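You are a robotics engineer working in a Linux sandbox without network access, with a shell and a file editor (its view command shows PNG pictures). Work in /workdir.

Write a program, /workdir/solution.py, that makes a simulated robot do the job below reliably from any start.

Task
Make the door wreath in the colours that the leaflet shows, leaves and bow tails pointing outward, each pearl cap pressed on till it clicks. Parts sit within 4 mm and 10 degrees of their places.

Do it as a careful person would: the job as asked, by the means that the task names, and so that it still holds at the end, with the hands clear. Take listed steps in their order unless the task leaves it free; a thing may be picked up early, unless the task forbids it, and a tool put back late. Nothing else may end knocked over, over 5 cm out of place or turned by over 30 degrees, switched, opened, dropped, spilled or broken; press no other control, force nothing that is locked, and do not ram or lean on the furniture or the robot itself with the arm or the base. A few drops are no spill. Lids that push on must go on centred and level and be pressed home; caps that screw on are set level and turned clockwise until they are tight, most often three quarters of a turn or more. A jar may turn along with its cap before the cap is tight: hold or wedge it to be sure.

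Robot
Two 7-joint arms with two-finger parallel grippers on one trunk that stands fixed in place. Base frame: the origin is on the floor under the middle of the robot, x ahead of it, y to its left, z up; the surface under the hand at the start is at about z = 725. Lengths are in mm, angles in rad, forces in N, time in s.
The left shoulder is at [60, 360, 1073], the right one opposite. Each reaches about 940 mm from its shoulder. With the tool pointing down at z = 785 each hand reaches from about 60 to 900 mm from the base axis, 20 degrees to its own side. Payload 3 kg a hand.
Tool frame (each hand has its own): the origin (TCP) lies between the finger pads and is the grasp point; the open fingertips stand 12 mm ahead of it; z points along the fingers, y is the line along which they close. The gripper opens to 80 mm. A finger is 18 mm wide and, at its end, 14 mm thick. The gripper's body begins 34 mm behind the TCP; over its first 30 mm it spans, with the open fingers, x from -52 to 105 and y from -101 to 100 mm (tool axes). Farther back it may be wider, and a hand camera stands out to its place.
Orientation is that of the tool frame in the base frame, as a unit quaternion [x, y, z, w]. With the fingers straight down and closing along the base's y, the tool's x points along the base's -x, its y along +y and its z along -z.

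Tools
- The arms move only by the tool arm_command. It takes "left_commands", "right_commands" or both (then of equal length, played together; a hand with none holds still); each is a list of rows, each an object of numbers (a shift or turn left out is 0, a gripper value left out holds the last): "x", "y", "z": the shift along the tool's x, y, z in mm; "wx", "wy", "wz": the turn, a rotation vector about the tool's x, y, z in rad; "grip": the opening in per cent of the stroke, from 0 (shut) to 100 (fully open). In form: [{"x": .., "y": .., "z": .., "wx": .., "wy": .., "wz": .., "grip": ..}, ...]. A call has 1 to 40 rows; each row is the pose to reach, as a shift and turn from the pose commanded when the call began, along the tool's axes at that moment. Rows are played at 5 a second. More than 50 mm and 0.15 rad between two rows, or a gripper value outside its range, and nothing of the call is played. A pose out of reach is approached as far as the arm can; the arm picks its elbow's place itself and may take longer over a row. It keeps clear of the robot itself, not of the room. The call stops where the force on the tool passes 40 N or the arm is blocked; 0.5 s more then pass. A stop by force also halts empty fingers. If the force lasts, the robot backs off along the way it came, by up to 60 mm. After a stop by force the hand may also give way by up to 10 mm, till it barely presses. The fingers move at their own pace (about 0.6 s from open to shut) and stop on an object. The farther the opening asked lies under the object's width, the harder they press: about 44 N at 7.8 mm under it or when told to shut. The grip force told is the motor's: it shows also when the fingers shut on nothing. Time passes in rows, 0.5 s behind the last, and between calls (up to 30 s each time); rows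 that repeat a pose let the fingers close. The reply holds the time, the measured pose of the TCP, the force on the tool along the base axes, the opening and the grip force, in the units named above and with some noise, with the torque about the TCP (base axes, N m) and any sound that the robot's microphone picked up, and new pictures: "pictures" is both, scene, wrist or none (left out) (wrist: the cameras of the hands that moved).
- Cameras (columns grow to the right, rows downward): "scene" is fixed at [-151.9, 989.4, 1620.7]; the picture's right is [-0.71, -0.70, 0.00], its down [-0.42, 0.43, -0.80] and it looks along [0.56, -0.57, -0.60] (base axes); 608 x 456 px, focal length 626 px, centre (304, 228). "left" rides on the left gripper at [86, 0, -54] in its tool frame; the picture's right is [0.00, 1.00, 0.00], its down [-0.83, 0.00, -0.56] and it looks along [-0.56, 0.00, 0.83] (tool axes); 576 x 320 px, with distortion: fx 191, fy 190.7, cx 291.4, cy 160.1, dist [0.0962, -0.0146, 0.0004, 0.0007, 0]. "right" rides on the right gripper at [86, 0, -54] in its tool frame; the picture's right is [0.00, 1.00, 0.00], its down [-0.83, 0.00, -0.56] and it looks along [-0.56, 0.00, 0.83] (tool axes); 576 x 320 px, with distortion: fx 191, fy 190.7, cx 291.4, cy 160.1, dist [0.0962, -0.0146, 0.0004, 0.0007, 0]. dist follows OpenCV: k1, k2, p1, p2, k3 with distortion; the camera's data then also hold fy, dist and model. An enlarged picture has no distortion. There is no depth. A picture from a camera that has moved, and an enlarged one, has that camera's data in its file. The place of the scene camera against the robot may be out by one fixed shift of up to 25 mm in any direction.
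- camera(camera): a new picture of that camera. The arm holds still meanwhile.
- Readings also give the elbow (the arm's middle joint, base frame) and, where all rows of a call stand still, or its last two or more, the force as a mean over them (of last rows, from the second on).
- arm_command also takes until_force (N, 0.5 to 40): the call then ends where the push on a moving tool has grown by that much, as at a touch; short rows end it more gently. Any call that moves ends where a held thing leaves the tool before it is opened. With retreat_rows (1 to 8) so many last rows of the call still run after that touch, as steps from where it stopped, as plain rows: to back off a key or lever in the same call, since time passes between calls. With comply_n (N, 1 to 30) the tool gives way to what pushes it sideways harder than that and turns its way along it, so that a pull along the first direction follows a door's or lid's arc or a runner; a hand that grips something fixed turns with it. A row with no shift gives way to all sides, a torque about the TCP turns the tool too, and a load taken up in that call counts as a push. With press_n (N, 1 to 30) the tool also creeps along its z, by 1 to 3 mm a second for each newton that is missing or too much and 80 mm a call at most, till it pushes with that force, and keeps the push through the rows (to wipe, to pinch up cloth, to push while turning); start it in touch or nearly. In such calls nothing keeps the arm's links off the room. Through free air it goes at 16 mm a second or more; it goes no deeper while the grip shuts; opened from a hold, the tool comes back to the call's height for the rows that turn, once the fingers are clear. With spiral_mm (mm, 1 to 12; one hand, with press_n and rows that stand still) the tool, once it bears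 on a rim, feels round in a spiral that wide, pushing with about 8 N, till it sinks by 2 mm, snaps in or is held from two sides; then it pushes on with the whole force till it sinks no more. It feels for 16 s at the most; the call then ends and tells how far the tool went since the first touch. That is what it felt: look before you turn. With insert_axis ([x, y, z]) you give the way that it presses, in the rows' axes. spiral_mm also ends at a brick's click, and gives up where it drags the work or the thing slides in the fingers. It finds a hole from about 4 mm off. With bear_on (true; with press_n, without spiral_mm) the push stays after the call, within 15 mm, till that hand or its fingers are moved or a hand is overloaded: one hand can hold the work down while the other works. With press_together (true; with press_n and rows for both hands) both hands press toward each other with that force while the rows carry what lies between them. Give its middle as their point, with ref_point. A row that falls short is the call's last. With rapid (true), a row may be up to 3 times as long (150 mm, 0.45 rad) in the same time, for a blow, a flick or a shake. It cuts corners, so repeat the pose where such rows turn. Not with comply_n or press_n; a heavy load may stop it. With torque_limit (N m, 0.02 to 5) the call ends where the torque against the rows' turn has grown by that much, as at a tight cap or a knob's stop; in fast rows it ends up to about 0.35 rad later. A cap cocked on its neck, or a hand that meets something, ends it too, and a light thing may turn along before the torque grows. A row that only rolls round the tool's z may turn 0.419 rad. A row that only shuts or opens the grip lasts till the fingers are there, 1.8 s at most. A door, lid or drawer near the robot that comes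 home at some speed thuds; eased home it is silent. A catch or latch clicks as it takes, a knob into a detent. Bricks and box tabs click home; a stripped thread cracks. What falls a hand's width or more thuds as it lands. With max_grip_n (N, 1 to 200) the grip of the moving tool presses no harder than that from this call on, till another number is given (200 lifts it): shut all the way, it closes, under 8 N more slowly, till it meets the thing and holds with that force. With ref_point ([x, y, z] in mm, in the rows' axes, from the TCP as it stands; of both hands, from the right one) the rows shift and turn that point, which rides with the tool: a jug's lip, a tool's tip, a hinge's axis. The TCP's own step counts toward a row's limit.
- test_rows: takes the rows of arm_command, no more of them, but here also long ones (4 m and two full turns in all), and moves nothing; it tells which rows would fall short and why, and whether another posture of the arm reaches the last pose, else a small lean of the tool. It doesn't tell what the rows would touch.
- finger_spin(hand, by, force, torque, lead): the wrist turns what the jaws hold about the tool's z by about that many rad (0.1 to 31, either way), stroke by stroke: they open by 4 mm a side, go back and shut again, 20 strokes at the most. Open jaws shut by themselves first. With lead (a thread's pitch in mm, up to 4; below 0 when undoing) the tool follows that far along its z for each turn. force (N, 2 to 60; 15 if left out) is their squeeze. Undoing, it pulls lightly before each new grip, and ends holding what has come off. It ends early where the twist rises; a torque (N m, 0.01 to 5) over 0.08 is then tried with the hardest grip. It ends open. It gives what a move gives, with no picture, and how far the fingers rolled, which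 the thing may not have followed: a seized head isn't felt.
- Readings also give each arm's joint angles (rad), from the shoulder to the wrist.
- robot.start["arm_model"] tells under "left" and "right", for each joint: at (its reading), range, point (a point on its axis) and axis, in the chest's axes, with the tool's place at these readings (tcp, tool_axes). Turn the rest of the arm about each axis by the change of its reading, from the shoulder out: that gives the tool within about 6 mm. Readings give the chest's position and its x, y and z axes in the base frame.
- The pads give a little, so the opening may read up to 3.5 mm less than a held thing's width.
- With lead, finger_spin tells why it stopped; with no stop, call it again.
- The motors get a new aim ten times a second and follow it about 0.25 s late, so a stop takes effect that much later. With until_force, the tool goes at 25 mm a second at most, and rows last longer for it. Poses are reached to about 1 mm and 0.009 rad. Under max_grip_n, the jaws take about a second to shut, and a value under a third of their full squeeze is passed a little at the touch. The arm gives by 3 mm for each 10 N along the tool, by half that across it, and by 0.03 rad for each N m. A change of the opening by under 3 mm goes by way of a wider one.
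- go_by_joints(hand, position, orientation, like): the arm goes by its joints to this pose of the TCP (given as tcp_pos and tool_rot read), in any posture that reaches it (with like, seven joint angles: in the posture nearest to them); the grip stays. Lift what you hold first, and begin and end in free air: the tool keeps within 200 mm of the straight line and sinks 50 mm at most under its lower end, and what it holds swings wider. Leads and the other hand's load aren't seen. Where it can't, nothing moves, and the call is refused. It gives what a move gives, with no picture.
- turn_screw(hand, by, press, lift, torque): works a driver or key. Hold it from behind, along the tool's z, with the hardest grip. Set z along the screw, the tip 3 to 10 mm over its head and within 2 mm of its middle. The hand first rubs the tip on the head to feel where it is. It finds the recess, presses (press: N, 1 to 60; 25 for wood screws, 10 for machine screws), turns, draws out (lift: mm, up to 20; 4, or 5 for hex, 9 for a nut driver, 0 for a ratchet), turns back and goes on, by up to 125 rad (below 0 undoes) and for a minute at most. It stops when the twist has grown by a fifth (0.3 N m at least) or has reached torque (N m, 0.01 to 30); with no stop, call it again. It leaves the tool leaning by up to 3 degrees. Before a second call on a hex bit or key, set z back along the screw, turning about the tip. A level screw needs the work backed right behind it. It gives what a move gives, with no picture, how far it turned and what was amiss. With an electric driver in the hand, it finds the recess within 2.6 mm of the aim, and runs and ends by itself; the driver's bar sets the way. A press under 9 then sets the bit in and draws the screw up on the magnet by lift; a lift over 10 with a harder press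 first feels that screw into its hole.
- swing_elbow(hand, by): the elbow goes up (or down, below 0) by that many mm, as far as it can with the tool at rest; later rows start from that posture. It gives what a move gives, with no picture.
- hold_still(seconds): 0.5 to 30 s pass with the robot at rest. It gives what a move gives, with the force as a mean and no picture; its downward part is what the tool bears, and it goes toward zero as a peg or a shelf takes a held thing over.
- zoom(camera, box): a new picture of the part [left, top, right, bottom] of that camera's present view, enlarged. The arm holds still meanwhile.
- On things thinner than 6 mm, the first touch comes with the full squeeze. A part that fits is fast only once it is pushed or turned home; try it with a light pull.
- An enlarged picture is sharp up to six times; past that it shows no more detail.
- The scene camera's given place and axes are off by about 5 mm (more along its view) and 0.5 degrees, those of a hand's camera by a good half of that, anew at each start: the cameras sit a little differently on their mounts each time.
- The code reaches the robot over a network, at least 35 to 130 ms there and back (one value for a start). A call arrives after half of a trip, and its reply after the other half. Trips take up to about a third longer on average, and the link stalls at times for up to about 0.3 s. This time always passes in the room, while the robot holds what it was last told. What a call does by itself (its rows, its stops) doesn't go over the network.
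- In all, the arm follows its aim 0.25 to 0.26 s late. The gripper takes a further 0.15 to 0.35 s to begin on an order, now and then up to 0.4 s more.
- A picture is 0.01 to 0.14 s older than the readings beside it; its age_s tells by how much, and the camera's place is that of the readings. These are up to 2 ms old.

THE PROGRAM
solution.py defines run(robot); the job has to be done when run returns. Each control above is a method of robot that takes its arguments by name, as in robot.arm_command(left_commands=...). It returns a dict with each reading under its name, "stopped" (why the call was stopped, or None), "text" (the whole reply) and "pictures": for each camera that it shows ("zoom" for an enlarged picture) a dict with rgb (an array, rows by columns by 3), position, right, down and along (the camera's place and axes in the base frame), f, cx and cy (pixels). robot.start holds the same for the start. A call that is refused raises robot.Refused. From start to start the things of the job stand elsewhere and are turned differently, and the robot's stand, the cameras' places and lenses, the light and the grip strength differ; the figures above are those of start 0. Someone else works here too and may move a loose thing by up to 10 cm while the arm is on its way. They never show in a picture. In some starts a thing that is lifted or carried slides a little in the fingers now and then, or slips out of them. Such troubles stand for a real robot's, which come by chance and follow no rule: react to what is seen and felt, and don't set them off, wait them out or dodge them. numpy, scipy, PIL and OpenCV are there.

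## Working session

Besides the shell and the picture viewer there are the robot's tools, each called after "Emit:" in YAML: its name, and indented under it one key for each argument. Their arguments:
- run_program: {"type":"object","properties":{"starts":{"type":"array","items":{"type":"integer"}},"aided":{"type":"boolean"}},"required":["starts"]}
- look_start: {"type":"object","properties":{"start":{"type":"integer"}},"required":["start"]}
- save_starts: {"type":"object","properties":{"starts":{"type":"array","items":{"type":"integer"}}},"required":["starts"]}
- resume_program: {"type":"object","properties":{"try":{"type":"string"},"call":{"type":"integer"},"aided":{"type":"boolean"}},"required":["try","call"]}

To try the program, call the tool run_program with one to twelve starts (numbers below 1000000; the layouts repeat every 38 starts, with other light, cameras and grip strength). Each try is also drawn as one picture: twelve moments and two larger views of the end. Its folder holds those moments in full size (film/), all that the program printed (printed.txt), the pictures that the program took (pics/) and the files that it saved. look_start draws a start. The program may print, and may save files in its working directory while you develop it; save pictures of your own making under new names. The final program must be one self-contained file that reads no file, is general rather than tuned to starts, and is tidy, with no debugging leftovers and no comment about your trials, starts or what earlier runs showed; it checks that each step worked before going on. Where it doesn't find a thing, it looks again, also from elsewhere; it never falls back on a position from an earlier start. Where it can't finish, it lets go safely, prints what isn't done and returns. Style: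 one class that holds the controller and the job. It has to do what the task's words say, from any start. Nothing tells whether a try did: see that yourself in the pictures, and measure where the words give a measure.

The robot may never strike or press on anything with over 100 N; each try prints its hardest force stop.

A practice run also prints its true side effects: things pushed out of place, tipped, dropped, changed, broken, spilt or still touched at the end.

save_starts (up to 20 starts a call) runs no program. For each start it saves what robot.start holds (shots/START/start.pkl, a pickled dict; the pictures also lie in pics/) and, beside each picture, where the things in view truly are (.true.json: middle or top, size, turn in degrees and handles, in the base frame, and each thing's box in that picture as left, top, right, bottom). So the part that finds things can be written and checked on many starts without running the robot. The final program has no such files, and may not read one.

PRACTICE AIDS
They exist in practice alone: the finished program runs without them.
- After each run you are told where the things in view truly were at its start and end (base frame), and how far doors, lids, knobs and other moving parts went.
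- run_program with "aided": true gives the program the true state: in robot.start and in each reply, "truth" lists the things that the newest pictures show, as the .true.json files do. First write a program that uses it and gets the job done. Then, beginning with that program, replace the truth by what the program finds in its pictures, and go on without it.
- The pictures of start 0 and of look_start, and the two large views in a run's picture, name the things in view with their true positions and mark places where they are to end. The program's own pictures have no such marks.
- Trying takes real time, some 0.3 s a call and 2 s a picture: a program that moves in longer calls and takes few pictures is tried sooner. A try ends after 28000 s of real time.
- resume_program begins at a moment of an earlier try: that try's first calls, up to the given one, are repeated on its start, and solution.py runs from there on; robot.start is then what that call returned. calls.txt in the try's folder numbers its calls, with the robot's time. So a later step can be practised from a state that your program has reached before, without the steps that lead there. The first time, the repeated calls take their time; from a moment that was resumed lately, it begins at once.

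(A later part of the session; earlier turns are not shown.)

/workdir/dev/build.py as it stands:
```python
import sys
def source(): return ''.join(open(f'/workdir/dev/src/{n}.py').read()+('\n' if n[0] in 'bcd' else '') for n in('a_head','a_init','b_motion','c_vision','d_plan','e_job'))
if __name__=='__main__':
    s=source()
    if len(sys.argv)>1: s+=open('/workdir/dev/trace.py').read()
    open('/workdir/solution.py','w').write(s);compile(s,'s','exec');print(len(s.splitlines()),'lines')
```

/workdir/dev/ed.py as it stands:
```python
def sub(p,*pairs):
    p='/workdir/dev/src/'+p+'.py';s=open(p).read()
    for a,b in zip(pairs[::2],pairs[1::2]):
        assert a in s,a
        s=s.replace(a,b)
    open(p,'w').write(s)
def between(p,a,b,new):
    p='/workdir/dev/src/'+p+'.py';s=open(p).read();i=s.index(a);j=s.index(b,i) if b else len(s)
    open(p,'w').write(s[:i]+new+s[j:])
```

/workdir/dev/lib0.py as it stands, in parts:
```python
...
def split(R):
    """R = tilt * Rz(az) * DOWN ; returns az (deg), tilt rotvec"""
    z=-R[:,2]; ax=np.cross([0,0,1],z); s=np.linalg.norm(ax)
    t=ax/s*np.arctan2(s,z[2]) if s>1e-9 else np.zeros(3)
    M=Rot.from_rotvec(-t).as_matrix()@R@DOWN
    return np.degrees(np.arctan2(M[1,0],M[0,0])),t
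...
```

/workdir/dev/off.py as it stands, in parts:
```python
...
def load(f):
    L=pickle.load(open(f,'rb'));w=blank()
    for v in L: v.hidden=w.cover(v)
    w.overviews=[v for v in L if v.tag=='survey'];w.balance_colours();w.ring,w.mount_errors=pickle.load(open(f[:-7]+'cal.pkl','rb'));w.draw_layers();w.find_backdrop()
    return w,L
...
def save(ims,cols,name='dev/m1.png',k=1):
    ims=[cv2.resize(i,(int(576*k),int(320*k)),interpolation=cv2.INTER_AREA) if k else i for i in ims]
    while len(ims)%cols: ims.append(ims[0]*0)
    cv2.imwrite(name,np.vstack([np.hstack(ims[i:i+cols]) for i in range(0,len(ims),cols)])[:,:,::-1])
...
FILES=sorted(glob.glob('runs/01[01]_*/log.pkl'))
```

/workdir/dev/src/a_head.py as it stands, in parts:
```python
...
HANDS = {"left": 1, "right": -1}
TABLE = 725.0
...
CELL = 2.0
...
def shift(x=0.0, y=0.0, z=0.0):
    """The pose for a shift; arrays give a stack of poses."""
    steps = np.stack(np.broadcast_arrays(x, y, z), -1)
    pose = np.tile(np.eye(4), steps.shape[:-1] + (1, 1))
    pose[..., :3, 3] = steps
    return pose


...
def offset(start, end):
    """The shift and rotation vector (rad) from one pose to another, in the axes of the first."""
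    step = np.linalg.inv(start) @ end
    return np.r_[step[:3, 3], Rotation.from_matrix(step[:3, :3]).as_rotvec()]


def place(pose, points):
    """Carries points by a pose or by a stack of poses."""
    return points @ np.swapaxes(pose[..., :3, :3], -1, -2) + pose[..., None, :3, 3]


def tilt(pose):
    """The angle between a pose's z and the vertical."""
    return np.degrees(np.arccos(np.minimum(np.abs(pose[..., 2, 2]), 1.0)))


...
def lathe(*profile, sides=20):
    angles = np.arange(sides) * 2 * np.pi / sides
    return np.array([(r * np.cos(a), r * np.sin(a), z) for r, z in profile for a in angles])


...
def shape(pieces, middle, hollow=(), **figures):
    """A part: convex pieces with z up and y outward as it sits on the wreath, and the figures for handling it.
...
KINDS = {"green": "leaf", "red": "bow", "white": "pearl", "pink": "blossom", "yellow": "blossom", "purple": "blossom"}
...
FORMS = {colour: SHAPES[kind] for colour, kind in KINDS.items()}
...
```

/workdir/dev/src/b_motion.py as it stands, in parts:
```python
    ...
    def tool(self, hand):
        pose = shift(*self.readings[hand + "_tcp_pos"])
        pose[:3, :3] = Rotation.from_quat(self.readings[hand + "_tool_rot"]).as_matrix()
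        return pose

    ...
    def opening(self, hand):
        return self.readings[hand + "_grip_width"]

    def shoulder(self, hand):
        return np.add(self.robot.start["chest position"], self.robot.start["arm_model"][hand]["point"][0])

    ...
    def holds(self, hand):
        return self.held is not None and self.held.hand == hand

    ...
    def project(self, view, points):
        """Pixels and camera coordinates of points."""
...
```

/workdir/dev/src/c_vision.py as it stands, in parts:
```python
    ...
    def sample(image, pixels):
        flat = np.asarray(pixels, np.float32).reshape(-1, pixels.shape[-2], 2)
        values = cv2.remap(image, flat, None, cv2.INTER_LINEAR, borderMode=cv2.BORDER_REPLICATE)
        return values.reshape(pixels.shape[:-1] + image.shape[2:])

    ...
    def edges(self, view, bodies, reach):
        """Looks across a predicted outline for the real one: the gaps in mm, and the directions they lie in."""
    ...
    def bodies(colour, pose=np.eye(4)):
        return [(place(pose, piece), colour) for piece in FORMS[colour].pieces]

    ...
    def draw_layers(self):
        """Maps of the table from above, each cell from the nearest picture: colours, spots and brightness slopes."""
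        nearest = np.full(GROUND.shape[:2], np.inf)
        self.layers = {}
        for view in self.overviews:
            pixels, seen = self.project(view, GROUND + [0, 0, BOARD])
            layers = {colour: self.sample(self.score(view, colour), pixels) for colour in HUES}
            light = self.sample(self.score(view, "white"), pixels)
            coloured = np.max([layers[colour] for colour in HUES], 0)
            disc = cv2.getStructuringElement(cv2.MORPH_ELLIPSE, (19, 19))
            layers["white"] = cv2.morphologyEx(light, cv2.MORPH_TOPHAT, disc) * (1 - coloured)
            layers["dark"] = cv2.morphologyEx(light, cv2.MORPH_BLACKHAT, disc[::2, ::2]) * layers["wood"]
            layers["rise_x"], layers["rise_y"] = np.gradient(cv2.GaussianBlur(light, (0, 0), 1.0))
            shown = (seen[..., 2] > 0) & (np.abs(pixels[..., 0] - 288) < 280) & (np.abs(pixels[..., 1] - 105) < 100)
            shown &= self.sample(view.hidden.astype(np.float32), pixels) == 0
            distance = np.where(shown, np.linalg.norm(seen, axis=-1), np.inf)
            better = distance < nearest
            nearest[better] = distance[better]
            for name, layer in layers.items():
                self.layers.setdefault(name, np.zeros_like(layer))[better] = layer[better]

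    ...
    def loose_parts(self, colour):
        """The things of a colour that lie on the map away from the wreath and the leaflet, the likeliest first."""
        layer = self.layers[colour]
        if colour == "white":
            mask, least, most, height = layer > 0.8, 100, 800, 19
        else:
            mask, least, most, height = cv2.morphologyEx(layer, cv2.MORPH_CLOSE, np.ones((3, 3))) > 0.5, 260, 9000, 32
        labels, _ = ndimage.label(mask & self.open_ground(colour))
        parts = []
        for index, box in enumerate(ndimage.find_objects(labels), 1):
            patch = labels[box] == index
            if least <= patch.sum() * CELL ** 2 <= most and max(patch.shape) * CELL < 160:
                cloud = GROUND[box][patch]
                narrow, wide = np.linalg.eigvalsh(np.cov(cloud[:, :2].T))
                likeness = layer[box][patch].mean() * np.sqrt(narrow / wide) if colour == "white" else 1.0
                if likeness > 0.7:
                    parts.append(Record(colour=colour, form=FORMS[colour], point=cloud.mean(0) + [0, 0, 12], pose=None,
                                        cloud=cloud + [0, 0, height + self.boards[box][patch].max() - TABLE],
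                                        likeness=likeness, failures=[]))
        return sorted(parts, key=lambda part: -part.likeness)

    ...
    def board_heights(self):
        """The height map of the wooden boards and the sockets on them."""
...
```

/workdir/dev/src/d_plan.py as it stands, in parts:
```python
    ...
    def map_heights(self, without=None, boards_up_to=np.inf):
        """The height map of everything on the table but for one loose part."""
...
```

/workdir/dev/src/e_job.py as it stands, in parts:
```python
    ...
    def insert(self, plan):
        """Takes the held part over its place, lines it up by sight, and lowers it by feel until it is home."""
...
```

```bash
cd /workdir; python - <<'E'
import sys;sys.path.insert(0,'dev')
from ed import *
sub('c_vision','''            layers["rise_x"], layers["rise_y"] =''','''            layers["spot"] = light - np.sort([np.roll(light, step, (0, 1)) for step in around], 0)[-3]
            layers["rise_x"], layers["rise_y"] =''','''        self.layers = {}
''','''        around = np.rint(lathe((18 / CELL, 0), sides=12)[:, :2]).astype(int)
        self.layers = {}
''','''                narrow, wide = np.linalg.eigvalsh(np.cov(cloud[:, :2].T))
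                likeness = layer[box][patch].mean() * np.sqrt(narrow / wide) if colour == "white" else 1.0
                if likeness > 0.7:''','''                likeness = np.percentile(self.layers["spot"][box][patch], 75) if colour == "white" else 1.0
                if likeness > 0.5:''')
E
cat > dev/t_pearl.py <<'E'
import sys;sys.path.insert(0,'dev')
from off import *
for f in FILES:
    t=time.time();w,L=load(f);w.boards=w.board_heights();print(f[5:-8],'%.1f'%(time.time()-t),' '.join('%.2f'%p.likeness+('' if i<6 else str(p.point[:2].round())) for i,p in enumerate(w.loose_parts('white'))))
E
python dev/t_pearl.py
cat > dev/trace.py <<'E'


# ---- development trace ----
import pickle, time, os, sys, traceback
np.set_printoptions(suppress=True, precision=1, linewidth=220)
_T = open('trace.txt', 'w'); _S = Record(n=0, truth=[], k=0, t0=time.process_time()); os.makedirs('fits', exist_ok=True)
def _t(*a): print(*a, file=_T, flush=True)
def _p(T): return '%s y%.0f t%.0f' % (T[:3, 3], np.degrees(np.arctan2(T[1, 0], T[0, 0])), np.degrees(np.arccos(np.clip(T[2, 2], -1, 1))))
def _d(a, b): o = offset(a, b); return np.r_[o[:3], np.degrees(o[3:])]
def _wrap(name):
    def deco(f):
        old = getattr(WreathMaker, name); setattr(WreathMaker, name, lambda self, *a, **k: f(old, self, *a, **k))
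    return deco
@_wrap('call')
def _(old, self, name, **k):
    _S.n += 1
    try: r = old(self, name, **k)
    except Exception as e: _t(' ', _S.n, name, 'REFUSED', e); raise
    if 'truth' in r and r['truth']: _S.truth = r['truth']
    h = k.get('hand') or ('left' if 'left_commands' in k else 'right' if 'right_commands' in k else None)
    heard = [l for l in r['text'].splitlines() if 'heard' in l]
    if name == 'arm_command' or r['stopped'] or heard or (h and self.holds(h)):
        who = [f.name for f in traceback.extract_stack() if f.name not in ('<lambda>', '_', 'call')][-2:]
        if h: _t('  #%d' % _S.n, '/'.join(who), h[0], self.tool(h)[:3, 3], 'F', np.array(r[h + '_contact_force']), 'w', self.opening(h), r['stopped'] or '', *heard)
        else: _t('  #%d' % _S.n, name, *heard)
    return r
def _overlay(self, views, bodies, pose, tag):
    ims = []
    for v in views[-3:]:
        im = v.rgb.copy(); e = self.edges(v, [(place(pose, p), c) for p, c in bodies], 1.5)
        for p, f, g in zip(self.project(v, e.points)[0], e.found, e.gaps): cv2.circle(im, tuple(int(round(x)) for x in p), 1, (0, 255, 255) if f and abs(g) < .7 else (255, 0, 255), -1)
        ims.append(im)
    _S.k += 1; cv2.imwrite('fits/%03d_%s.jpg' % (_S.k, tag), np.hstack(ims)[:, :, ::-1])
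def _dump(self, views, **k):
    vs = [Record(**{**{a: b for a, b in vars(v).items() if a not in ('scores', 'rgb', 'hidden')}, 'png': cv2.imencode('.png', v.rgb)[1], 'hid': np.packbits(v.hidden)}) for v in views]
    pickle.dump(dict(views=vs, wb=self.white_balance, me=self.mount_errors, ring=self.ring, **k), open('fits/%03d.pkl' % _S.k, 'wb'))
def _truth(colour, pose):
    pts = FORMS[colour].corners; mid = place(pose, ((pts.min(0) + pts.max(0)) / 2)[None])[0]
    ts = [t for t in _S.truth if np.linalg.norm(mid - t['centre']) < 15]
    return ' truth-fit %s y%s t%s' % (ts[0]['centre'] - mid, ts[0]['yaw'], ts[0]['tilt']) if ts else ''
@_wrap('align')
def _(old, self, views, bodies, pose, spread, reach=5.0):
    r = old(self, views, bodies, pose, spread, reach); who = sys._getframe(2).f_code.co_name
    if who not in ('fit_part', '<listcomp>'):
        _overlay(self, views, bodies, r[0], who); _dump(self, views, bodies=bodies, pose=pose, spread=spread, reach=reach)
        _t('  fit', _S.k, who, 'q%.2f' % r[1], _d(pose, r[0]), _truth(bodies[0][1], r[0] @ self.held.pose if who == 'measure_held' else r[0]) if who != 'follow_ring' else '')
    return r
@_wrap('fit_part')
def _(old, self, views, colour, point):
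    r = old(self, views, colour, point); _overlay(self, views, self.bodies(colour), shift(*point) if r[0] is None else r[0], 'locate'); _dump(self, views, colour=colour, point=point)
    _t('  fit', _S.k, 'locate', colour, point, 'q%.2f' % r[1], *(() if r[0] is None else (_p(r[0]), 'low %.1f' % place(r[0], FORMS[colour].corners)[:, 2].min(), _truth(colour, r[0]))))
    return r
@_wrap('plan')
def _(old, self, part, places):
    r = old(self, part, places)
    if r is None or r.place is None or r.cost > 3: pickle.dump({k: v for k, v in vars(self).items() if k in ('ring', 'loose', 'places', 'boards', 'surroundings', 'tabletop', 'leaflet', 'wall') and k != 'loose'} | dict(loose=[Record(**{a: b for a, b in vars(p).items() if a not in ('views', 'form')}, me=p is part) for p in self.loose]), open('fits/%03d_plan.pkl' % _S.k, 'wb'))
    _t('PLAN', '#%d' % _S.n, part.colour, 'NONE' if r is None else '%s to %s cost %.1f w %.0f tilt %.0f/%.0f grasp %s target %s' % (r.hand, r.place.step if r.place else 'RELAY', r.cost, r.width, tilt(part.pose @ r.grasp), tilt(r.target @ r.grasp), _p(r.grasp), _p(r.target)))
    return r
@_wrap('take_stock')
def _(old, self):
    old(self); _t('STOCK #%d' % _S.n, _p(self.ring), 'leaflet', _p(self.leaflet), 'wall', None if self.wall is None else _p(self.wall), [sum(p.colour == c for p in self.loose) for c in KINDS], *[self.mount_errors[h] * [1, 1, 1, 57, 57, 57] for h in HANDS])
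    _S.k += 1; _dump(self, self.overviews, places=self.places, leaflet=self.leaflet, wall=self.wall)
    im = np.repeat(np.clip((self.map_heights() - TABLE) * 5, 0, 255).astype(np.uint8)[..., None], 3, 2); cv2.imwrite('fits/%03d_map.png' % _S.k, im[::-1, ::-1])
@_wrap('attempt')
def _(old, self, name, action, *a):
    def act():
        try: return action()
        except Exception as e: _t('TROUBLE #%d' % _S.n, name, e, [f.name for f in traceback.extract_tb(e.__traceback__) if f.name not in ('<lambda>', '_', 'act')]); raise
    r = old(self, name, act, *a); _t('-- #%d' % _S.n, name, r, 'clock %.0f cpu %.0f' % (self.readings['clock'], time.process_time() - _S.t0)); return r
E
python dev/build.py dev
```

```text
010_start20 4.9 2.01 1.92 1.91 1.79 1.75 1.50
010_start23 4.8 1.69 1.68 1.55 1.54 1.54 1.53 0.77[ 286. -315.] 0.76[884. 934.]
010_start5 3.9 1.76 1.76 1.73 1.72 1.63 1.61 1.59[855. 319.] 0.66[663. 716.] 0.52[834. 934.]
011_start1 3.8 1.77 1.65 1.61 1.54 1.48 1.39 1.34[645. 378.] 0.51[549. 816.]
011_start11 3.7 1.83 1.80 1.65 1.56 1.48 1.43 1.41[641. 761.] 1.38[497. 257.]
011_start19 4.0 1.94 1.83 1.83 1.81 1.60 1.42 1.27[799.  21.] 0.71[ 287. -252.]
011_start27 4.0 1.87 1.74 1.71 1.71 1.64 1.58 1.51[784.  34.] 0.88[836. 952.]
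011_start30 3.9 1.76 1.74 1.74 1.72 1.53 1.44 0.70[836. 951.]
011_start34 3.8 1.77 1.64 1.64 1.61 1.57 1.56 0.69[836. 951.]
011_start35 3.9 1.69 1.68 1.67 1.62 1.54 1.53 0.51[603. 804.]
011_start9 3.9 1.95 1.75 1.74 1.72 1.68 1.62 1.12[836. 952.]
1375 lines
```

```bash
cd /workdir; cat > dev/t_pearl.py <<'E'
import sys;sys.path.insert(0,'dev')
from off import *
ims=[]
for f in FILES[2:7]:
    w,L=load(f);w.boards=w.board_heights();P=w.loose_parts('white')[:8]
    for p in P:
        v=min(w.overviews,key=lambda v:np.linalg.norm(w.project(v,p.point[None])[0]-[288,105]))
        g=np.stack(np.meshgrid(np.arange(-40,40,.75),np.arange(-40,40,.75),[0]),-1)[:,:,0]+p.point
        im=w.sample(v.rgb,w.project(v,g)[0]).copy()
        cv2.putText(im,'%d,%d'%tuple(p.point[:2]),(0,10),0,.4,(255,255,0));cv2.putText(im,'%d %.2f r%d'%(len(p.cloud)*4,p.likeness,np.linalg.norm((p.point-w.ring[:3,3])[:2])),(0,103),0,.4,(0,255,0));ims.append(im)
    ims+=[im*0]*(8-len(P))
save(ims,8,k=0)
E
python dev/t_pearl.py
```

```text
(no output)
```

View /workdir/dev/m1.png

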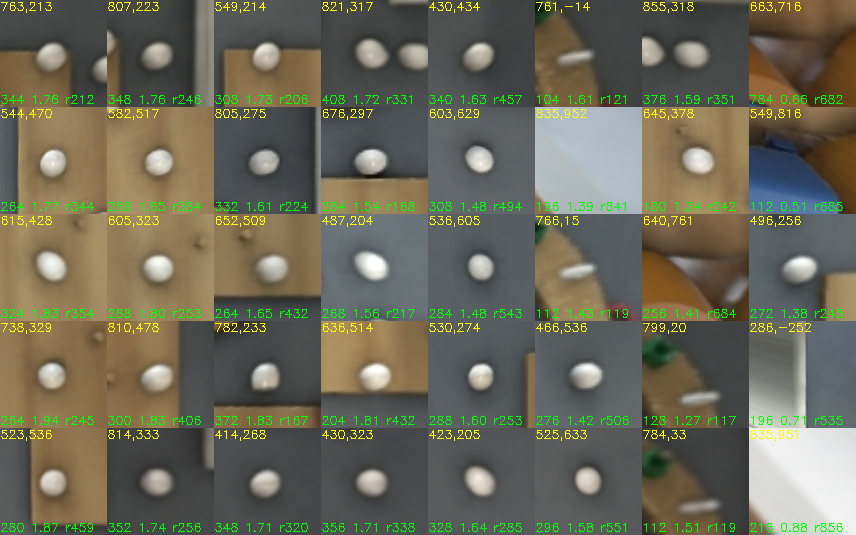

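```bash
cd /workdir; python - <<'E'
import sys;sys.path.insert(0,'dev')
from ed import *
sub('c_vision','''                likeness = np.percentile(self.layers["spot"][box][patch], 75) if colour == "white" else 1.0
                if likeness > 0.5:''','''                likeness = 1.0
                if colour == "white":
                    narrow, wide = np.linalg.eigvalsh(np.cov(cloud[:, :2].T))
                    likeness = np.percentile(self.layers["spot"][box][patch], 75)
                    likeness *= (narrow / wide) ** 0.3 * min(len(cloud) * CELL ** 2 / 200, 1)
                reach = min(np.linalg.norm((cloud.mean(0) - self.shoulder(hand))[:2]) for hand in HANDS)
                if likeness > 0.5 and reach < 940:''')
E
python dev/build.py dev
```

```text
1380 lines
```

Emit:
run_program:
  starts: [0,7,13,22]
  aided: true

```text
start 0: the program ran to its end; ended at 1585 s after 1021 calls; force stops 0; side effects: none; picture: runs/012_start0/film.png
truly, at the start (base frame, mm): wreath ring middle [665.0, 36.0, 741.0], turned -89.0 degrees; pink blossom middle [663.0, 359.0, 741.0], turned 85.0 degrees; leaf sprig middle [554.0, -128.0, 733.0], turned 66.0 degrees; yellow blossom middle [456.0, 236.0, 733.0], turned 31.0 degrees; leaf sprig middle [571.0, -260.0, 741.0], turned -62.0 degrees; purple blossom middle [458.0, 355.0, 733.0], turned 108.0 degrees; leaf sprig middle [418.0, -132.0, 733.0], turned -138.0 degrees; purple blossom middle [834.0, 408.0, 733.0], turned -173.0 degrees; leaf sprig middle [463.0, 10.0, 733.0], turned 64.0 degrees; yellow blossom middle [675.0, 524.0, 733.0], turned -4.0 degrees; leaf sprig middle [473.0, -312.0, 733.0], turned -161.0 degrees; pink blossom middle [462.0, 129.0, 733.0], turned 78.0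 degrees; leaf sprig middle [616.0, -470.0, 733.0], turned 6.0 degrees; ribbon bow middle [769.0, -458.0, 740.0], turned -179.0 degrees; pearl cap middle [553.0, 570.0, 734.0], turned -44.0 degrees; pearl cap middle [599.0, 529.0, 734.0], turned 24.0 degrees
truly, at the end (base frame, mm): wreath ring middle [665.0, 28.0, 741.0], turned -88.0 degrees; pink blossom middle [587.0, 105.0, 747.0], turned 70.0 degrees; leaf sprig middle [544.0, 77.0, 752.0], turned 66.0 degrees; yellow blossom middle [671.0, 127.0, 747.0], turned 20.0 degrees; leaf sprig middle [622.0, 143.0, 752.0], turned 15.0 degrees; purple blossom middle [740.0, 75.0, 747.0], turned 88.0 degrees; leaf sprig middle [728.0, -62.0, 752.0], turned -140.0 degrees; purple blossom middle [743.0, -12.0, 747.0], turned 156.0 degrees; leaf sprig middle [547.0, -26.0, 752.0], turned 118.0 degrees; yellow blossom middle [677.0, -68.0, 747.0], turned -75.0 degrees; leaf sprig middle [629.0, -88.0, 752.0], turned 169.0 degrees; pink blossom middle [592.0, -52.0, 747.0], turned 54.0 degrees; leaf sprig middle [723.0, 123.0, 752.0], turned -37.0 degrees; ribbon bow middle [536.0, 25.0, 754.0], turned -88.0 degrees; pearl cap middle [677.0, -68.0, 759.0], turned -89.0 degrees; pearl cap middle [741.0, 75.0, 759.0], turned -39.0 degrees
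yellow blossom: it doesn't go in
yellow blossom: none is where it was expected
white pearl: it has slid too far in the fingers
white pearl: it has slid too far in the fingers
white pearl: it slipped out of the fingers
The wreath is done.

start 7: the program ran to its end; ended at 1136 s after 768 calls; force stops 0; side effects: none; picture: runs/012_start7/film.png
truly, at the start (base frame, mm): wreath ring middle [648.0, 136.0, 741.0], turned -92.0 degrees; pink blossom middle [581.0, 415.0, 741.0], turned 23.0 degrees; leaf sprig middle [864.0, -188.0, 733.0], turned 63.0 degrees; yellow blossom middle [444.0, 614.0, 733.0], turned 156.0 degrees; leaf sprig middle [615.0, -218.0, 741.0], turned 139.0 degrees; purple blossom middle [673.0, 311.0, 741.0], turned 161.0 degrees; leaf sprig middle [536.0, -266.0, 740.0], turned 54.0 degrees; purple blossom middle [724.0, 397.0, 741.0], turned -15.0 degrees; leaf sprig middle [744.0, -385.0, 733.0], turned -103.0 degrees; yellow blossom middle [703.0, 624.0, 733.0], turned 38.0 degrees; leaf sprig middle [771.0, -26.0, 733.0], turned 97.0 degrees; pink blossom middle [828.0, 406.0, 733.0], turned -95.0 degrees; leaf sprig middle [391.0, -68.0, 733.0], turned 128.0 degrees; ribbon bow middle [525.0, -181.0, 748.0], turned -113.0 degrees; pearl cap middle [647.0, 396.0, 742.0], turned -92.0 degrees; pearl cap middle [664.0, 694.0, 734.0], turned -93.0 degrees
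truly, at the end (base frame, mm): wreath ring middle [647.0, 137.0, 741.0], turned -93.0 degrees; pink blossom middle [575.0, 219.0, 747.0], turned 6.0 degrees; leaf sprig middle [529.0, 195.0, 752.0], turned 61.0 degrees; yellow blossom middle [651.0, 40.0, 747.0], turned 40.0 degrees; leaf sprig middle [601.0, 25.0, 752.0], turned 164.0 degrees; purple blossom middle [726.0, 177.0, 747.0], turned 143.0 degrees; leaf sprig middle [613.0, 255.0, 752.0], turned 10.0 degrees; purple blossom middle [721.0, 90.0, 747.0], turned -28.0 degrees; leaf sprig middle [712.0, 227.0, 752.0], turned -41.0 degrees; yellow blossom middle [660.0, 236.0, 747.0], turned 16.0 degrees; leaf sprig middle [524.0, 93.0, 752.0], turned 113.0 degrees; pink blossom middle [567.0, 64.0, 747.0], turned -132.0 degrees; leaf sprig middle [702.0, 43.0, 752.0], turned -144.0 degrees; ribbon bow middle [516.0, 144.0, 753.0], turned -93.0 degrees; pearl cap middle [660.0, 235.0, 759.0], turned -108.0 degrees; pearl cap middle [721.0, 91.0, 759.0], turned -152.0 degrees
white pearl: it has slid too far in the fingers
The wreath is done.

start 13: the program ran to its end; ended at 1939 s after 1248 calls; force stops 0; side effects: none; picture: runs/012_start13/film.png
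truly, at the start (base frame, mm): wreath ring middle [658.0, 31.0, 741.0], turned -90.0 degrees; pink blossom middle [778.0, 373.0, 741.0], turned -165.0 degrees; leaf sprig middle [444.0, -95.0, 733.0], turned 33.0 degrees; yellow blossom middle [691.0, 351.0, 741.0], turned 7.0 degrees; leaf sprig middle [767.0, -439.0, 740.0], turned 32.0 degrees; purple blossom middle [693.0, 251.0, 741.0], turned -178.0 degrees; leaf sprig middle [632.0, -259.0, 748.0], turned -90.0 degrees; purple blossom middle [368.0, 416.0, 733.0], turned -64.0 degrees; leaf sprig middle [620.0, -132.0, 740.0], turned 150.0 degrees; yellow blossom middle [460.0, 473.0, 733.0], turned -109.0 degrees; leaf sprig middle [647.0, -373.0, 741.0], turned 128.0 degrees; pink blossom middle [395.0, 123.0, 733.0], turned -74.0 degrees; leaf sprig middle [818.0, -291.0, 740.0], turned 84.0 degrees; ribbon bow middle [576.0, -268.0, 748.0], turned -77.0 degrees; pearl cap middle [364.0, 211.0, 734.0], turned 52.0 degrees; pearl cap middle [676.0, 439.0, 742.0], turned 73.0 degrees
truly, at the end (base frame, mm): wreath ring middle [661.0, 31.0, 741.0], turned -91.0 degrees; pink blossom middle [587.0, 111.0, 747.0], turned -173.0 degrees; leaf sprig middle [541.0, 84.0, 752.0], turned 63.0 degrees; yellow blossom middle [672.0, 128.0, 747.0], turned 17.0 degrees; leaf sprig middle [540.0, -18.0, 752.0], turned 115.0 degrees; purple blossom middle [738.0, 73.0, 747.0], turned 145.0 degrees; leaf sprig middle [719.0, -63.0, 752.0], turned -142.0 degrees; purple blossom middle [737.0, -13.0, 747.0], turned -26.0 degrees; leaf sprig middle [723.0, 123.0, 752.0], turned -40.0 degrees; yellow blossom middle [668.0, -67.0, 747.0], turned -138.0 degrees; leaf sprig middle [623.0, 147.0, 752.0], turned 12.0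 degrees; pink blossom middle [584.0, -46.0, 747.0], turned -70.0 degrees; leaf sprig middle [619.0, -84.0, 752.0], turned 166.0 degrees; ribbon bow middle [531.0, 34.0, 754.0], turned -91.0 degrees; pearl cap middle [584.0, -46.0, 759.0], turned 11.0 degrees; pearl cap middle [671.0, 129.0, 759.0], turned 59.0 degrees
green leaf: it slipped out of the fingers
green leaf: the fingers met something on the way in
green leaf: the right arm was stopped: stopped (right hand): the arm was blocked (forearm on something outside); the commanded pose is now the measured one
green leaf: the grip is 48 mm wide
green leaf: no clear way for the right arm
green leaf: it slipped out of the fingers
green leaf: the right arm was stopped: stopped (right hand): the arm was blocked (forearm on something outside); the commanded pose is now the measured one
green leaf: no clear way for the right arm
green leaf: the right arm was stopped: stopped (right hand): the arm was blocked; the commanded pose is now the measured one
green leaf: the right arm was stopped: stopped (right hand): the arm was blocked; the commanded pose is now the measured one
green leaf: the right arm was stopped: stopped (right hand): the arm was blocked; the commanded pose is now the measured one
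pink blossom: it doesn't sit in its place
white pearl: it found no way there; nothing moved
white pearl: the left arm was stopped: stopped (left hand): the held thing left the tool; the commanded pose is now the measured one
white pearl: it found no way there; nothing moved
white pearl: it can't be made out in the fingers
The wreath is done.

start 22: the program ran to its end; ended at 2019 s after 1256 calls; force stops 1, the hardest at 40 N; side effects: none; picture: runs/012_start22/film.png
truly, at the start (base frame, mm): wreath ring middle [643.0, 66.0, 741.0], turned 89.0 degrees; pink blossom middle [356.0, 341.0, 733.0], turned -165.0 degrees; leaf sprig middle [786.0, -445.0, 733.0], turned -176.0 degrees; yellow blossom middle [636.0, 345.0, 741.0], turned -90.0 degrees; leaf sprig middle [407.0, -214.0, 733.0], turned -29.0 degrees; purple blossom middle [553.0, 241.0, 741.0], turned 28.0 degrees; leaf sprig middle [630.0, -482.0, 733.0], turned 93.0 degrees; purple blossom middle [658.0, 532.0, 733.0], turned 93.0 degrees; leaf sprig middle [633.0, -116.0, 734.0], turned 110.0 degrees; yellow blossom middle [719.0, 285.0, 741.0], turned 94.0 degrees; leaf sprig middle [570.0, -286.0, 746.0], turned 69.0 degrees; pink blossom middle [786.0, 415.0, 738.0], turned -173.0 degrees; leaf sprig middle [564.0, -384.0, 741.0], turned 124.0 degrees; ribbon bow middle [730.0, -268.0, 748.0], turned 167.0 degrees; pearl cap middle [443.0, 275.0, 734.0], turned -13.0 degrees; pearl cap middle [419.0, 184.0, 734.0], turned -155.0 degrees
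truly, at the end (base frame, mm): wreath ring middle [638.0, 69.0, 741.0], turned 91.0 degrees; pink blossom middle [716.0, -8.0, 747.0], turned -171.0 degrees; leaf sprig middle [760.0, 20.0, 752.0], turned -114.0 degrees; yellow blossom middle [632.0, -29.0, 747.0], turned -102.0 degrees; leaf sprig middle [676.0, 185.0, 752.0], turned -12.0 degrees; purple blossom middle [562.0, 23.0, 747.0], turned 27.0 degrees; leaf sprig middle [757.0, 123.0, 752.0], turned -63.0 degrees; purple blossom middle [561.0, 110.0, 747.0], turned 96.0 degrees; leaf sprig middle [580.0, -25.0, 752.0], turned 143.0 degrees; yellow blossom middle [627.0, 166.0, 747.0], turned 104.0 degrees; leaf sprig middle [576.0, 160.0, 752.0], turned 40.0 degrees; pink blossom middle [712.0, 148.0, 747.0], turned 113.0 degrees; leaf sprig middle [681.0, -46.0, 752.0], turned -166.0 degrees; ribbon bow middle [455.0, -7.0, 740.0], turned -150.0 degrees; pearl cap middle [561.0, 110.0, 759.0], turned -8.0 degrees; pearl cap middle [516.0, 116.0, 734.0], turned 14.0 degrees
pink blossom: the grip is 62 mm wide
pink blossom: the left arm was stopped: stopped (left hand): the held thing left the tool; the commanded pose is now the measured one
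pink blossom: it slipped out of the fingers
yellow blossom: it doesn't go in
yellow blossom: it doesn't go in
white pearl: it slipped out of the fingers
white pearl: the right arm was stopped: stopped (right hand): the held thing left the tool; the commanded pose is now the measured one
white pearl: it can't be made out in the fingers
white pearl: no hand can take it
white pearl: it doesn't go in
white pearl: no hand can take it
white pearl: the grip is 26 mm wide
white pearl: no hand can take it
white pearl: no hand can take it
white pearl: no hand can take it
white pearl: no hand can take it
white pearl: no hand can take it
white pearl: no hand can take it
white pearl: no hand can take it
white pearl: no hand can take it
white pearl: no hand can take it
white pearl: no hand can take it
white pearl: no hand can take it
white pearl: no hand can take it
white pearl: no hand can take it
white pearl: no hand can take it
white pearl: no hand can take it
Not done: white pearl, white pearl, red bow
```

```bash
cd /workdir; sed -n 1,75p runs/012_start7/trace.txt | cut -c1-210
```

```text
STOCK #47 [634. 140. 725.] y88 t0 leaflet [840.  96. 725.] y3 t0 wall [ 500. -512.  725.] y-90 t0 [6, 1, 6, 2, 2, 2] [0. 0. 0. 0. 0. 0.] [0. 0. 0. 0. 0. 0.]
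STOCK #90 [634.4 137.1 725. ] y88 t0 leaflet [840.  96. 725.] y3 t0 wall [ 500. -512.  725.] y-90 t0 [6, 1, 6, 2, 2, 2] [-3.2  0.5  0.3  0.2  0.4  0.1] [ 4.3  2.  -3.   0.   0.   0.1]
-- #94 getting ready True clock 136 cpu 14
  fit 3 locate green [769.5 -26.3 737. ] q0.92 [788.  -24.6 736.1] y97 t21 low 724.2  truth-fit [-0.3  0.8  0.2] y97.0 t23
PLAN #100 green right to 1 cost 0.4 w 14 tilt 16/5 grasp [-0.  -0.8 18.1] y-90 t175 target [542.8  97.1 750.4] y114 t0
  #101 pick/set_opening r [ 330.2 -340.2 1020.1] F [ 0.3 -0.4  0.4] w 26.3 
  fit 4 pick q0.91 [ 0.1 -0.1  0.1 -0.1 -0.1 -0. ]  truth-fit [-0.4  0.7  0. ] y97.0 t23
  fit 5 pick q0.97 [ 0.1 -0.3  0.2  0.  -0.1 -0.1]  truth-fit [-0.5  0.5 -0.2] y97.0 t23
  #106 pick/slide r [782.2 -25.5 753.2] F [-0.2  0.1  0.4] w 26.3 
  #107 pick/set_opening r [782.1 -25.5 753.2] F [0.9 0.8 0.2] w 13.1 
  #108 pick/slide r [782.2 -26.4 797.9] F [-0.1  0.4  0. ] w 13.1 
  #109 travel/swing r [543.4  97.7 803.2] F [ 0.1  0.3 -0.3] w 13.1 
  fit 6 measure_held q0.95 [-1.  -0.  -0.6  0.1  1.7  0.1]  truth-fit [-0.2  0.3  0.3] y113.0 t2
  fit 7 follow_ring q0.93 [0.1 0.1 0.  0.  0.  0. ] 
  #114 insert/swing r [544.1  98.3 784.2] F [-0.5 -0.7 -0.5] w 13.1 
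  #115 insert/slide r [544.1  98.4 774.9] F [-1.3 -0.9  0.1] w 13.1 stopped in row 10 (right hand): the force on the tool changed by as much as was asked; the commanded pose now lies on the row's line, as far a
  #116 insert/slide r [544.4  97.5 803.9] F [-0.5  0.2  0.1] w 13.1 
  fit 8 measure_held q0.95 [-0.3 -0.   0.1  0.   0.5  0. ]  truth-fit [0.8 0.  0.4] y114.0 t0
  fit 9 follow_ring q0.94 [ 0.2  0.   0.   0.   0.  -0. ] 
  #121 insert/swing r [544.3  98.7 783.5] F [ 0.7  0.  -0.1] w 13.1 
  #122 insert/slide r [544.   98.3 768.8] F [0.8 0.6 0.1] w 13.1 
  #123 press/slide r [544.1  98.3 768.9] F [0.1 0.8 0.6] w 13.1 
  #124 press/slide r [544.1  98.1 767.6] F [ 0.2  0.1 -0.2] w 13.1 
  #125 press/slide r [544.1  98.2 767.7] F [ 0.3 -0.8  0.1] w 13.1 
  #126 press/slide r [544.1  98.2 767.5] F [-0.7 -0.1  1.9] w 13.1 
  #127 press/slide r [544.1  98.2 767.5] F [-1.5 -0.7  4.5] w 13.1 
  #128 press/slide r [544.2  98.2 767.5] F [-3.2  0.4  5.7] w 13.1 
  #129 press/slide r [544.1  98.2 767.5] F [-0.9 -0.5  2.7] w 13.1 
  #130 let_go/set_opening r [543.9  98.3 766.6] F [0.1 0.2 0.3] w 23.2 
  #131 withdraw/slide r [549.1  99.9 809.7] F [-0.3 -0.8 -0.4] w 23.2 
  fit 10 confirm q0.70 [ 0.1  0.4  0.2 -5.1 -0.4  0. ]  truth-fit [-0.6 -0.5 -0.2] y114.0 t7
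-- #133 green leaf True clock 195 cpu 17
  fit 11 locate green [389.9 -69.6 737. ] q0.82 [404.4 -58.1 737.2] y128 t22 low 725.4  truth-fit [-0.2  0.5 -0.7] y128.0 t23
PLAN #140 green left to 5 cost 0.4 w 14 tilt 17/5 grasp [-0.  -0.6 15.6] y-90 t175 target [693.7  56.9 750.4] y-144 t0
  #141 pick/set_opening l [ 330.   480.3 1020.1] F [-0.1  1.  -0.1] w 25.6 
  fit 12 pick q0.89 [ 0.1 -0.2 -0.4 -0.   0.3 -0.2]  truth-fit [-0.4  0.2 -0.4] y128.0 t23
  fit 13 pick q0.99 [ 0.2 -0.6  0.2  0.3 -0.1  0.1]  truth-fit [-0.6 -0.2 -0.8] y128.0 t23
  #146 pick/slide l [400.6 -60.2 751.8] F [-1.   0.7 -0.2] w 25.6 
  #147 pick/set_opening l [400.3 -60.3 752.3] F [ 0.3 -0.4  2.1] w 13.3 
  #148 pick/slide l [400.2 -59.2 796. ] F [-0.3  0.4 -0.6] w 13.3 
  #149 travel/swing l [693.3  56.5 801. ] F [0.3 0.2 0.1] w 13.3 
  fit 14 measure_held q0.97 [-0.1 -0.  -0.1  0.1  2.2 -0.1]  truth-fit [ 0.2 -0.3 -0.7] y-144.0 t3
  fit 15 follow_ring q1.00 [-0.2 -0.1  0.  -0.   0.   0. ] 
  #154 insert/swing l [693.1  57.6 782. ] F [ 0.   0.2 -1.1] w 13.3 
  #155 insert/slide l [693.1  58.4 766.8] F [ 0.8 -0.4 -0.2] w 13.3 stopped in row 15 (left hand): the force on the tool changed by as much as was asked; the commanded pose now lies on the row's line, as far al
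  #156 press/slide l [693.2  58.3 766.7] F [0.7 0.2 1.7] w 13.3 
  #157 press/slide l [693.1  58.3 766.7] F [0.7 0.5 2.9] w 13.3 
  #158 press/slide l [693.1  58.4 766.7] F [-0.4 -1.5  5.5] w 13.3 
  #159 press/slide l [693.2  58.3 766.7] F [-0.4  0.4  4.3] w 13.3 
  #160 let_go/set_opening l [693.   58.4 766.7] F [ 0.2 -0.3 -0.3] w 23.6 
  #161 withdraw/slide l [689.5  62.  811.5] F [ 0.2 -0.3  0.3] w 23.6 
  fit 16 confirm q0.71 [-0.3  0.3  0.1 -4.8 -0.1 -0. ]  truth-fit [ 0.6 -1.  -0.2] y-144.0 t7
-- #163 green leaf True clock 241 cpu 19
  fit 17 locate green [ 618.1 -221.4  737. ] q0.98 [ 625.8 -205.9  744.5] y139 t23 low 732.7  truth-fit [0.  0.6 0.2] y139.0 t23
PLAN #170 green right to 3 cost 0.5 w 14 tilt 18/5 grasp [-0.  -0.6 15.6] y90 t175 target [608.5  40.6 750.4] y165 t0
  #171 pick/set_opening r [ 634.5 -217.8  804.8] F [-0.5  0.4 -0.9] w 26.1 
  fit 18 pick q0.99 [ 0. -0.  0.  0.  0.  0.]  truth-fit [0.1 0.5 0.2] y139.0 t23
  fit 19 pick q0.98 [ 0.1  0.1  0.2  0.1 -0.   0.1]  truth-fit [0.2 0.6 0. ] y139.0 t23
  #175 pick/slide r [ 621.7 -210.6  757.8] F [ 0.4  0.  -0.8] w 26.1 
  #176 pick/set_opening r [ 621.7 -210.7  758.1] F [ 0.5 -0.4  1. ] w 13.4 
  #177 pick/slide r [ 622.3 -209.5  804.2] F [-0.1  0.9 -0.8] w 13.4 
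  #178 travel/swing r [608.7  41.2 801. ] F [ 0.1 -0.7 -0.2] w 13.4 
  fit 20 measure_held q0.78 [ 2.5  0.1 -0.  -0.2 -0.7  0.2]  truth-fit [-0.7 -2.4  1.4] y165.0 t2
  fit 21 follow_ring q0.48 [ 0.3  0.3  0.  -0.   0.   0.1] 
  #183 insert/swing r [608.8  43.  781.2] F [-0.6  0.4 -0.5] w 13.4 
  #184 insert/slide r [609.4  43.  772.1] F [0.8 2.3 0.5] w 13.4 stopped in row 11 (right hand): the force on the tool changed by as much as was asked; the commanded pose now lies on the row's line, as far alon
  #185 insert/slide r [608.6  42.7 800.3] F [ 0.  -0.7  0.4] w 13.4 
  fit 22 measure_held q0.81 [ 0.6  0.  -0.4 -0.1  0.3  0. ]  truth-fit [-0.5 -1.1  0.6] y165.0 t1
  fit 23 follow_ring q0.50 [-1.   0.2  0.  -0.   0.  -0.3] 
  #190 insert/swing r [609.1  42.5 780.5] F [0.  0.4 0.7] w 13.4 
  #191 insert/slide r [609.5  43.  771.1] F [0.3 0.2 0.6] w 13.4 stopped in row 12 (right hand): the force on the tool changed by as much as was asked; the commanded pose now lies on the row's line, as far alon
  #192 insert/slide r [608.1  40.  797.9] F [-0.2  0.4  0.2] w 13.4 
  fit 24 measure_held q0.84 [ 0.2 -0.  -0.1 -0.1  0.3 -0.1]  truth-fit [-0.8 -1.4  1. ] y165.0 t1
  fit 25 follow_ring q0.46 [-0.4  0.5  0.  -0.   0.   0.2] 
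  #197 insert/swing r [606.6  42.1 780.9] F [0.4 0.6 0.5] w 13.4 
```

View /workdir/runs/012_start7/film.png

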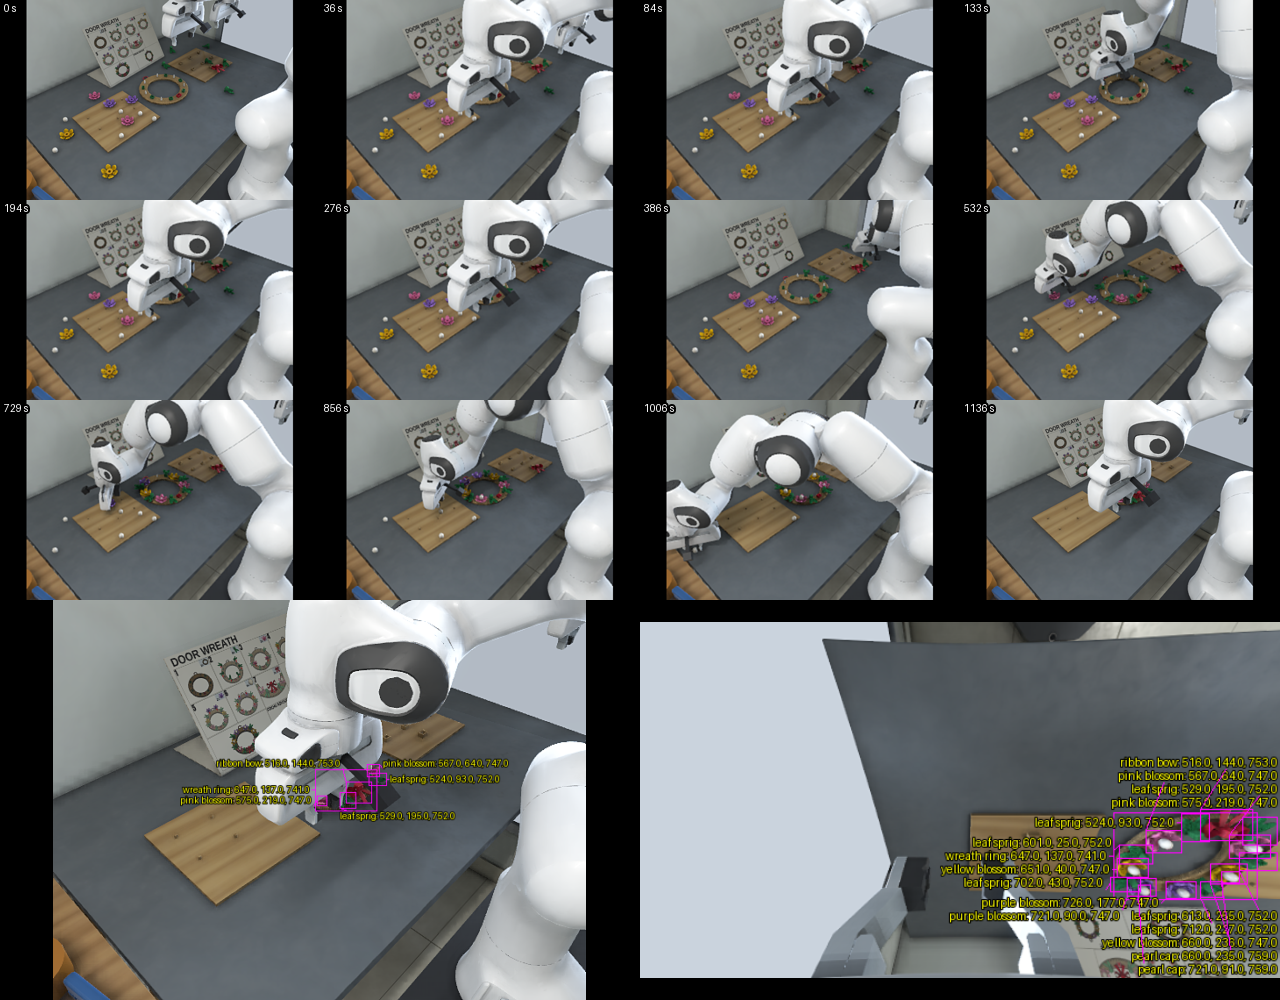

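```bash
cd /workdir; for d in runs/012_*; do echo $d $(stat -c %y $d/solution.py | cut -c12-19) $(stat -c %y $d/trace.txt| cut -c12-19) $(ls $d/pics/*.png | wc -l) $(tail -1 $d/trace.txt); done
cat > dev/sm.py <<'E'
import sys,re
def summary(d,short=False):
    out=[];cur=''
    for l in open(d+'/trace.txt'):
        l=l.rstrip()
        if l.startswith('STOCK'): cur+=' SURVEY'
        elif l.startswith('PLAN'):
            m=re.match(r'PLAN (#\d+) (\w+) (\w)\w+ to (\S+) cost (\S+) w (\d+) tilt (\S+)',l);cur+=' %s %s%s c%s t%s'%m.group(1,3,4,5,7) if m else ' NONE'
        elif l.startswith('  fit'):
            m=re.match(r'  fit (\d+) (\w+).* q(\d\.\d\d)',l);k={'locate':'L','pick':'P','measure_held':'H','follow_ring':'R','confirm':'C'}.get(m[2],m[2])
            v=re.search(r'q\d\.\d\d \[([^\]]*)\]',l);big=v and k in'HRC' and max(abs(float(x)) for x in v[1].split()[:3])
            if float(m[3])<.7 or big and big>1.5: cur+=' %s%s:%s'%(k,m[1],m[3][1:])+('/%.1f'%big if big and big>1.5 else '')
            elif k=='H': cur+=' H'
        elif l.startswith('TROUBLE'): cur+=' !'+l[8:].split(' [')[0][:60]
        elif 'heard' in l: cur+=' <%s>'%l.split('heard')[-1][2:22]
        elif l.startswith('--'):
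            m=re.match(r'-- #\d+ (\w+) .*(True|False)',l);out.append(m[1][:3]+cur);cur=''
    return out
if __name__=='__main__':
    for d in sys.argv[1:]: print(d);print('\n'.join(' '+l for l in summary(d)))
E
python dev/sm.py runs/012_start7 runs/012_start0
```

```text
runs/012_start0 00:31:58 01:06:44 229 -- #1021 clearing the hands True clock 1585 cpu 91
runs/012_start13 00:31:58 01:12:44 265 -- #1248 clearing the hands True clock 1939 cpu 136
runs/012_start22 00:31:59 01:13:09 271 -- #1256 clearing the hands True clock 2019 cpu 174
runs/012_start7 00:31:58 00:58:53 164 -- #768 clearing the hands True clock 1136 cpu 67
runs/012_start7
 get SURVEY SURVEY
 gre #100 r1 c0.4 t16/5 H H
 gre #140 l5 c0.4 t17/5 H
 gre #170 r3 c0.5 t18/5 H20:.78/2.5 R21:.48 H R23:.50 H R25:.46 H R27:.44 H R29:.47
 gre #229 r-1 c3.4 t25/10 H
 gre #262 l-3 c0.4 t18/5 H40:.80/1.9 R41:.62 H R43:.64 C44:.97/2.1
 gre #303 r-5 c1.9 t2/20 H C50:.67
 pin #335 l-2 c0.1 t2/0 H R55:.67
 pin #367 l2 c0.1 t1/0 H R61:.65
 yel #399 l-4 c0.1 t1/0 H R67:.57/1.6
 yel #432 l4 c0.1 t1/0 H
 pur #463 l-6 c0.1 t1/0 H R79:.69
 pur #493 l6 c0.1 t1/0 H84:.82/1.6
 whi #523 l-2 c0.2 t0/0 H R91:.55 <snap>
 whi #554 l2 c0.2 t0/0 H !#566 white pearl it has slid too far in the fingers
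 whi #577 l-4 c0.2 t0/0 H R102:.66 <snap>
 whi #609 l4 c0.2 t0/0 H R108:.58 <snap>
 whi #641 l-6 c0.2 t0/0 H R114:.64 <snap>
 whi #673 l6 c0.2 t0/0 H <snap>
 whi #706 l2 c0.2 t0/0 H R126:.65 <snap>
 red #740 r0 c0.1 t0/0 H R132:.55
 cle
runs/012_start0
 get SURVEY SURVEY
 gre #102 l-1 c0.4 t17/5 H
 gre #133 l1 c0.4 t17/5 H
 gre #162 l5 c0.3 t16/5 H C20:.69
 gre #196 r-3 c0.5 t17/5 H C26:.69
 gre #226 r3 c0.5 t17/5 H R31:.48
 gre #256 r-5 c0.5 t12/10 H H H
 pin L43:.67 #302 r2 c0.1 t1/0 P44:.67 H R47:.70/2.4 H R49:.66/1.9 H R51:.68 H R53:.68 H
 pin #362 l-2 c0.1 t2/0 H R61:.64/2.2
 yel L63:.65 #393 r4 c0.1 t1/0 P64:.66 H R67:.70/2.5 H R69:.68 H R71:.67 H R73:.66 H R75:.68 H R77:.63 !#445 yellow blossom it doesn't go in
 yel #457 l4 c0.1 t1/0 H R82:.64
 yel L84:.00 L85:.00 L86:.12 !#493 yellow blossom none is where it was expected
 yel SURVEY L88:.66 #546 r-4 c0.1 t1/0 P89:.66 H R92:.56
 pur L94:.66 #579 l-6 c0.2 t2/0 P95:.64 H
 pur #610 l6 c0.1 t1/0 H R104:.69 H
 whi #648 r-2 c0.2 t0/0 H R112:.60 <snap>
 whi #685 l6 c0.6 t5/5 H H119:.63 H121:.65 R122:.69 H123:.68 H125:.62 <snap>
 whi #749 l-4 c0.3 t0/0 H R132:.67 <snap>
 whi #782 l-6 c0.2 t0/0 H <snap>
 whi #818 l4 c0.7 t10/10 H R144:.65 H R146:.62 !#838 white pearl it has slid too far in the fingers
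 whi #850 l4 c0.2 t0/0 H R151:.57 <snap>
 whi #887 l2 c1.0 t10/10 H R157:.50 !#900 white pearl it has slid too far in the fingers
 whi
 whi SURVEY #957 l2 c0.7 t10/10 H R163:.53 <snap>
 red #993 r0 c0.1 t1/0 H R169:.65
 cle
```

```bash
cd /workdir; cat > dev/ov.py <<'E'
import sys,glob,cv2,numpy as np
# ov.py run:12,13 run:4 ...
ims=[]
for a in sys.argv[1:]:
    r,ks=a.split(':');r=r.replace('/','_start')
    for k in ks.split(','):
        f=glob.glob('/workdir/runs/%s/fits/%03d_*.jpg'%(r,int(k)))[0];im=cv2.imread(f)
        for i in range(0,im.shape[1],576):
            s=im[:,i:i+576].copy();cv2.putText(s,r[4:].replace('start','s')+' '+f.split('/')[-1][:-4],(4,16),0,.55,(0,255,255),1);ims.append(s)
while len(ims)%3: ims.append(ims[0]*0)
cv2.imwrite('/workdir/dev/m1.png',np.vstack([np.hstack(ims[i:i+3]) for i in range(0,len(ims),3)]))
E
python dev/ov.py 012/7:20,21,40,41,67,91 012/0:46,47,67,119,157,31
```

```text
(no output)
```

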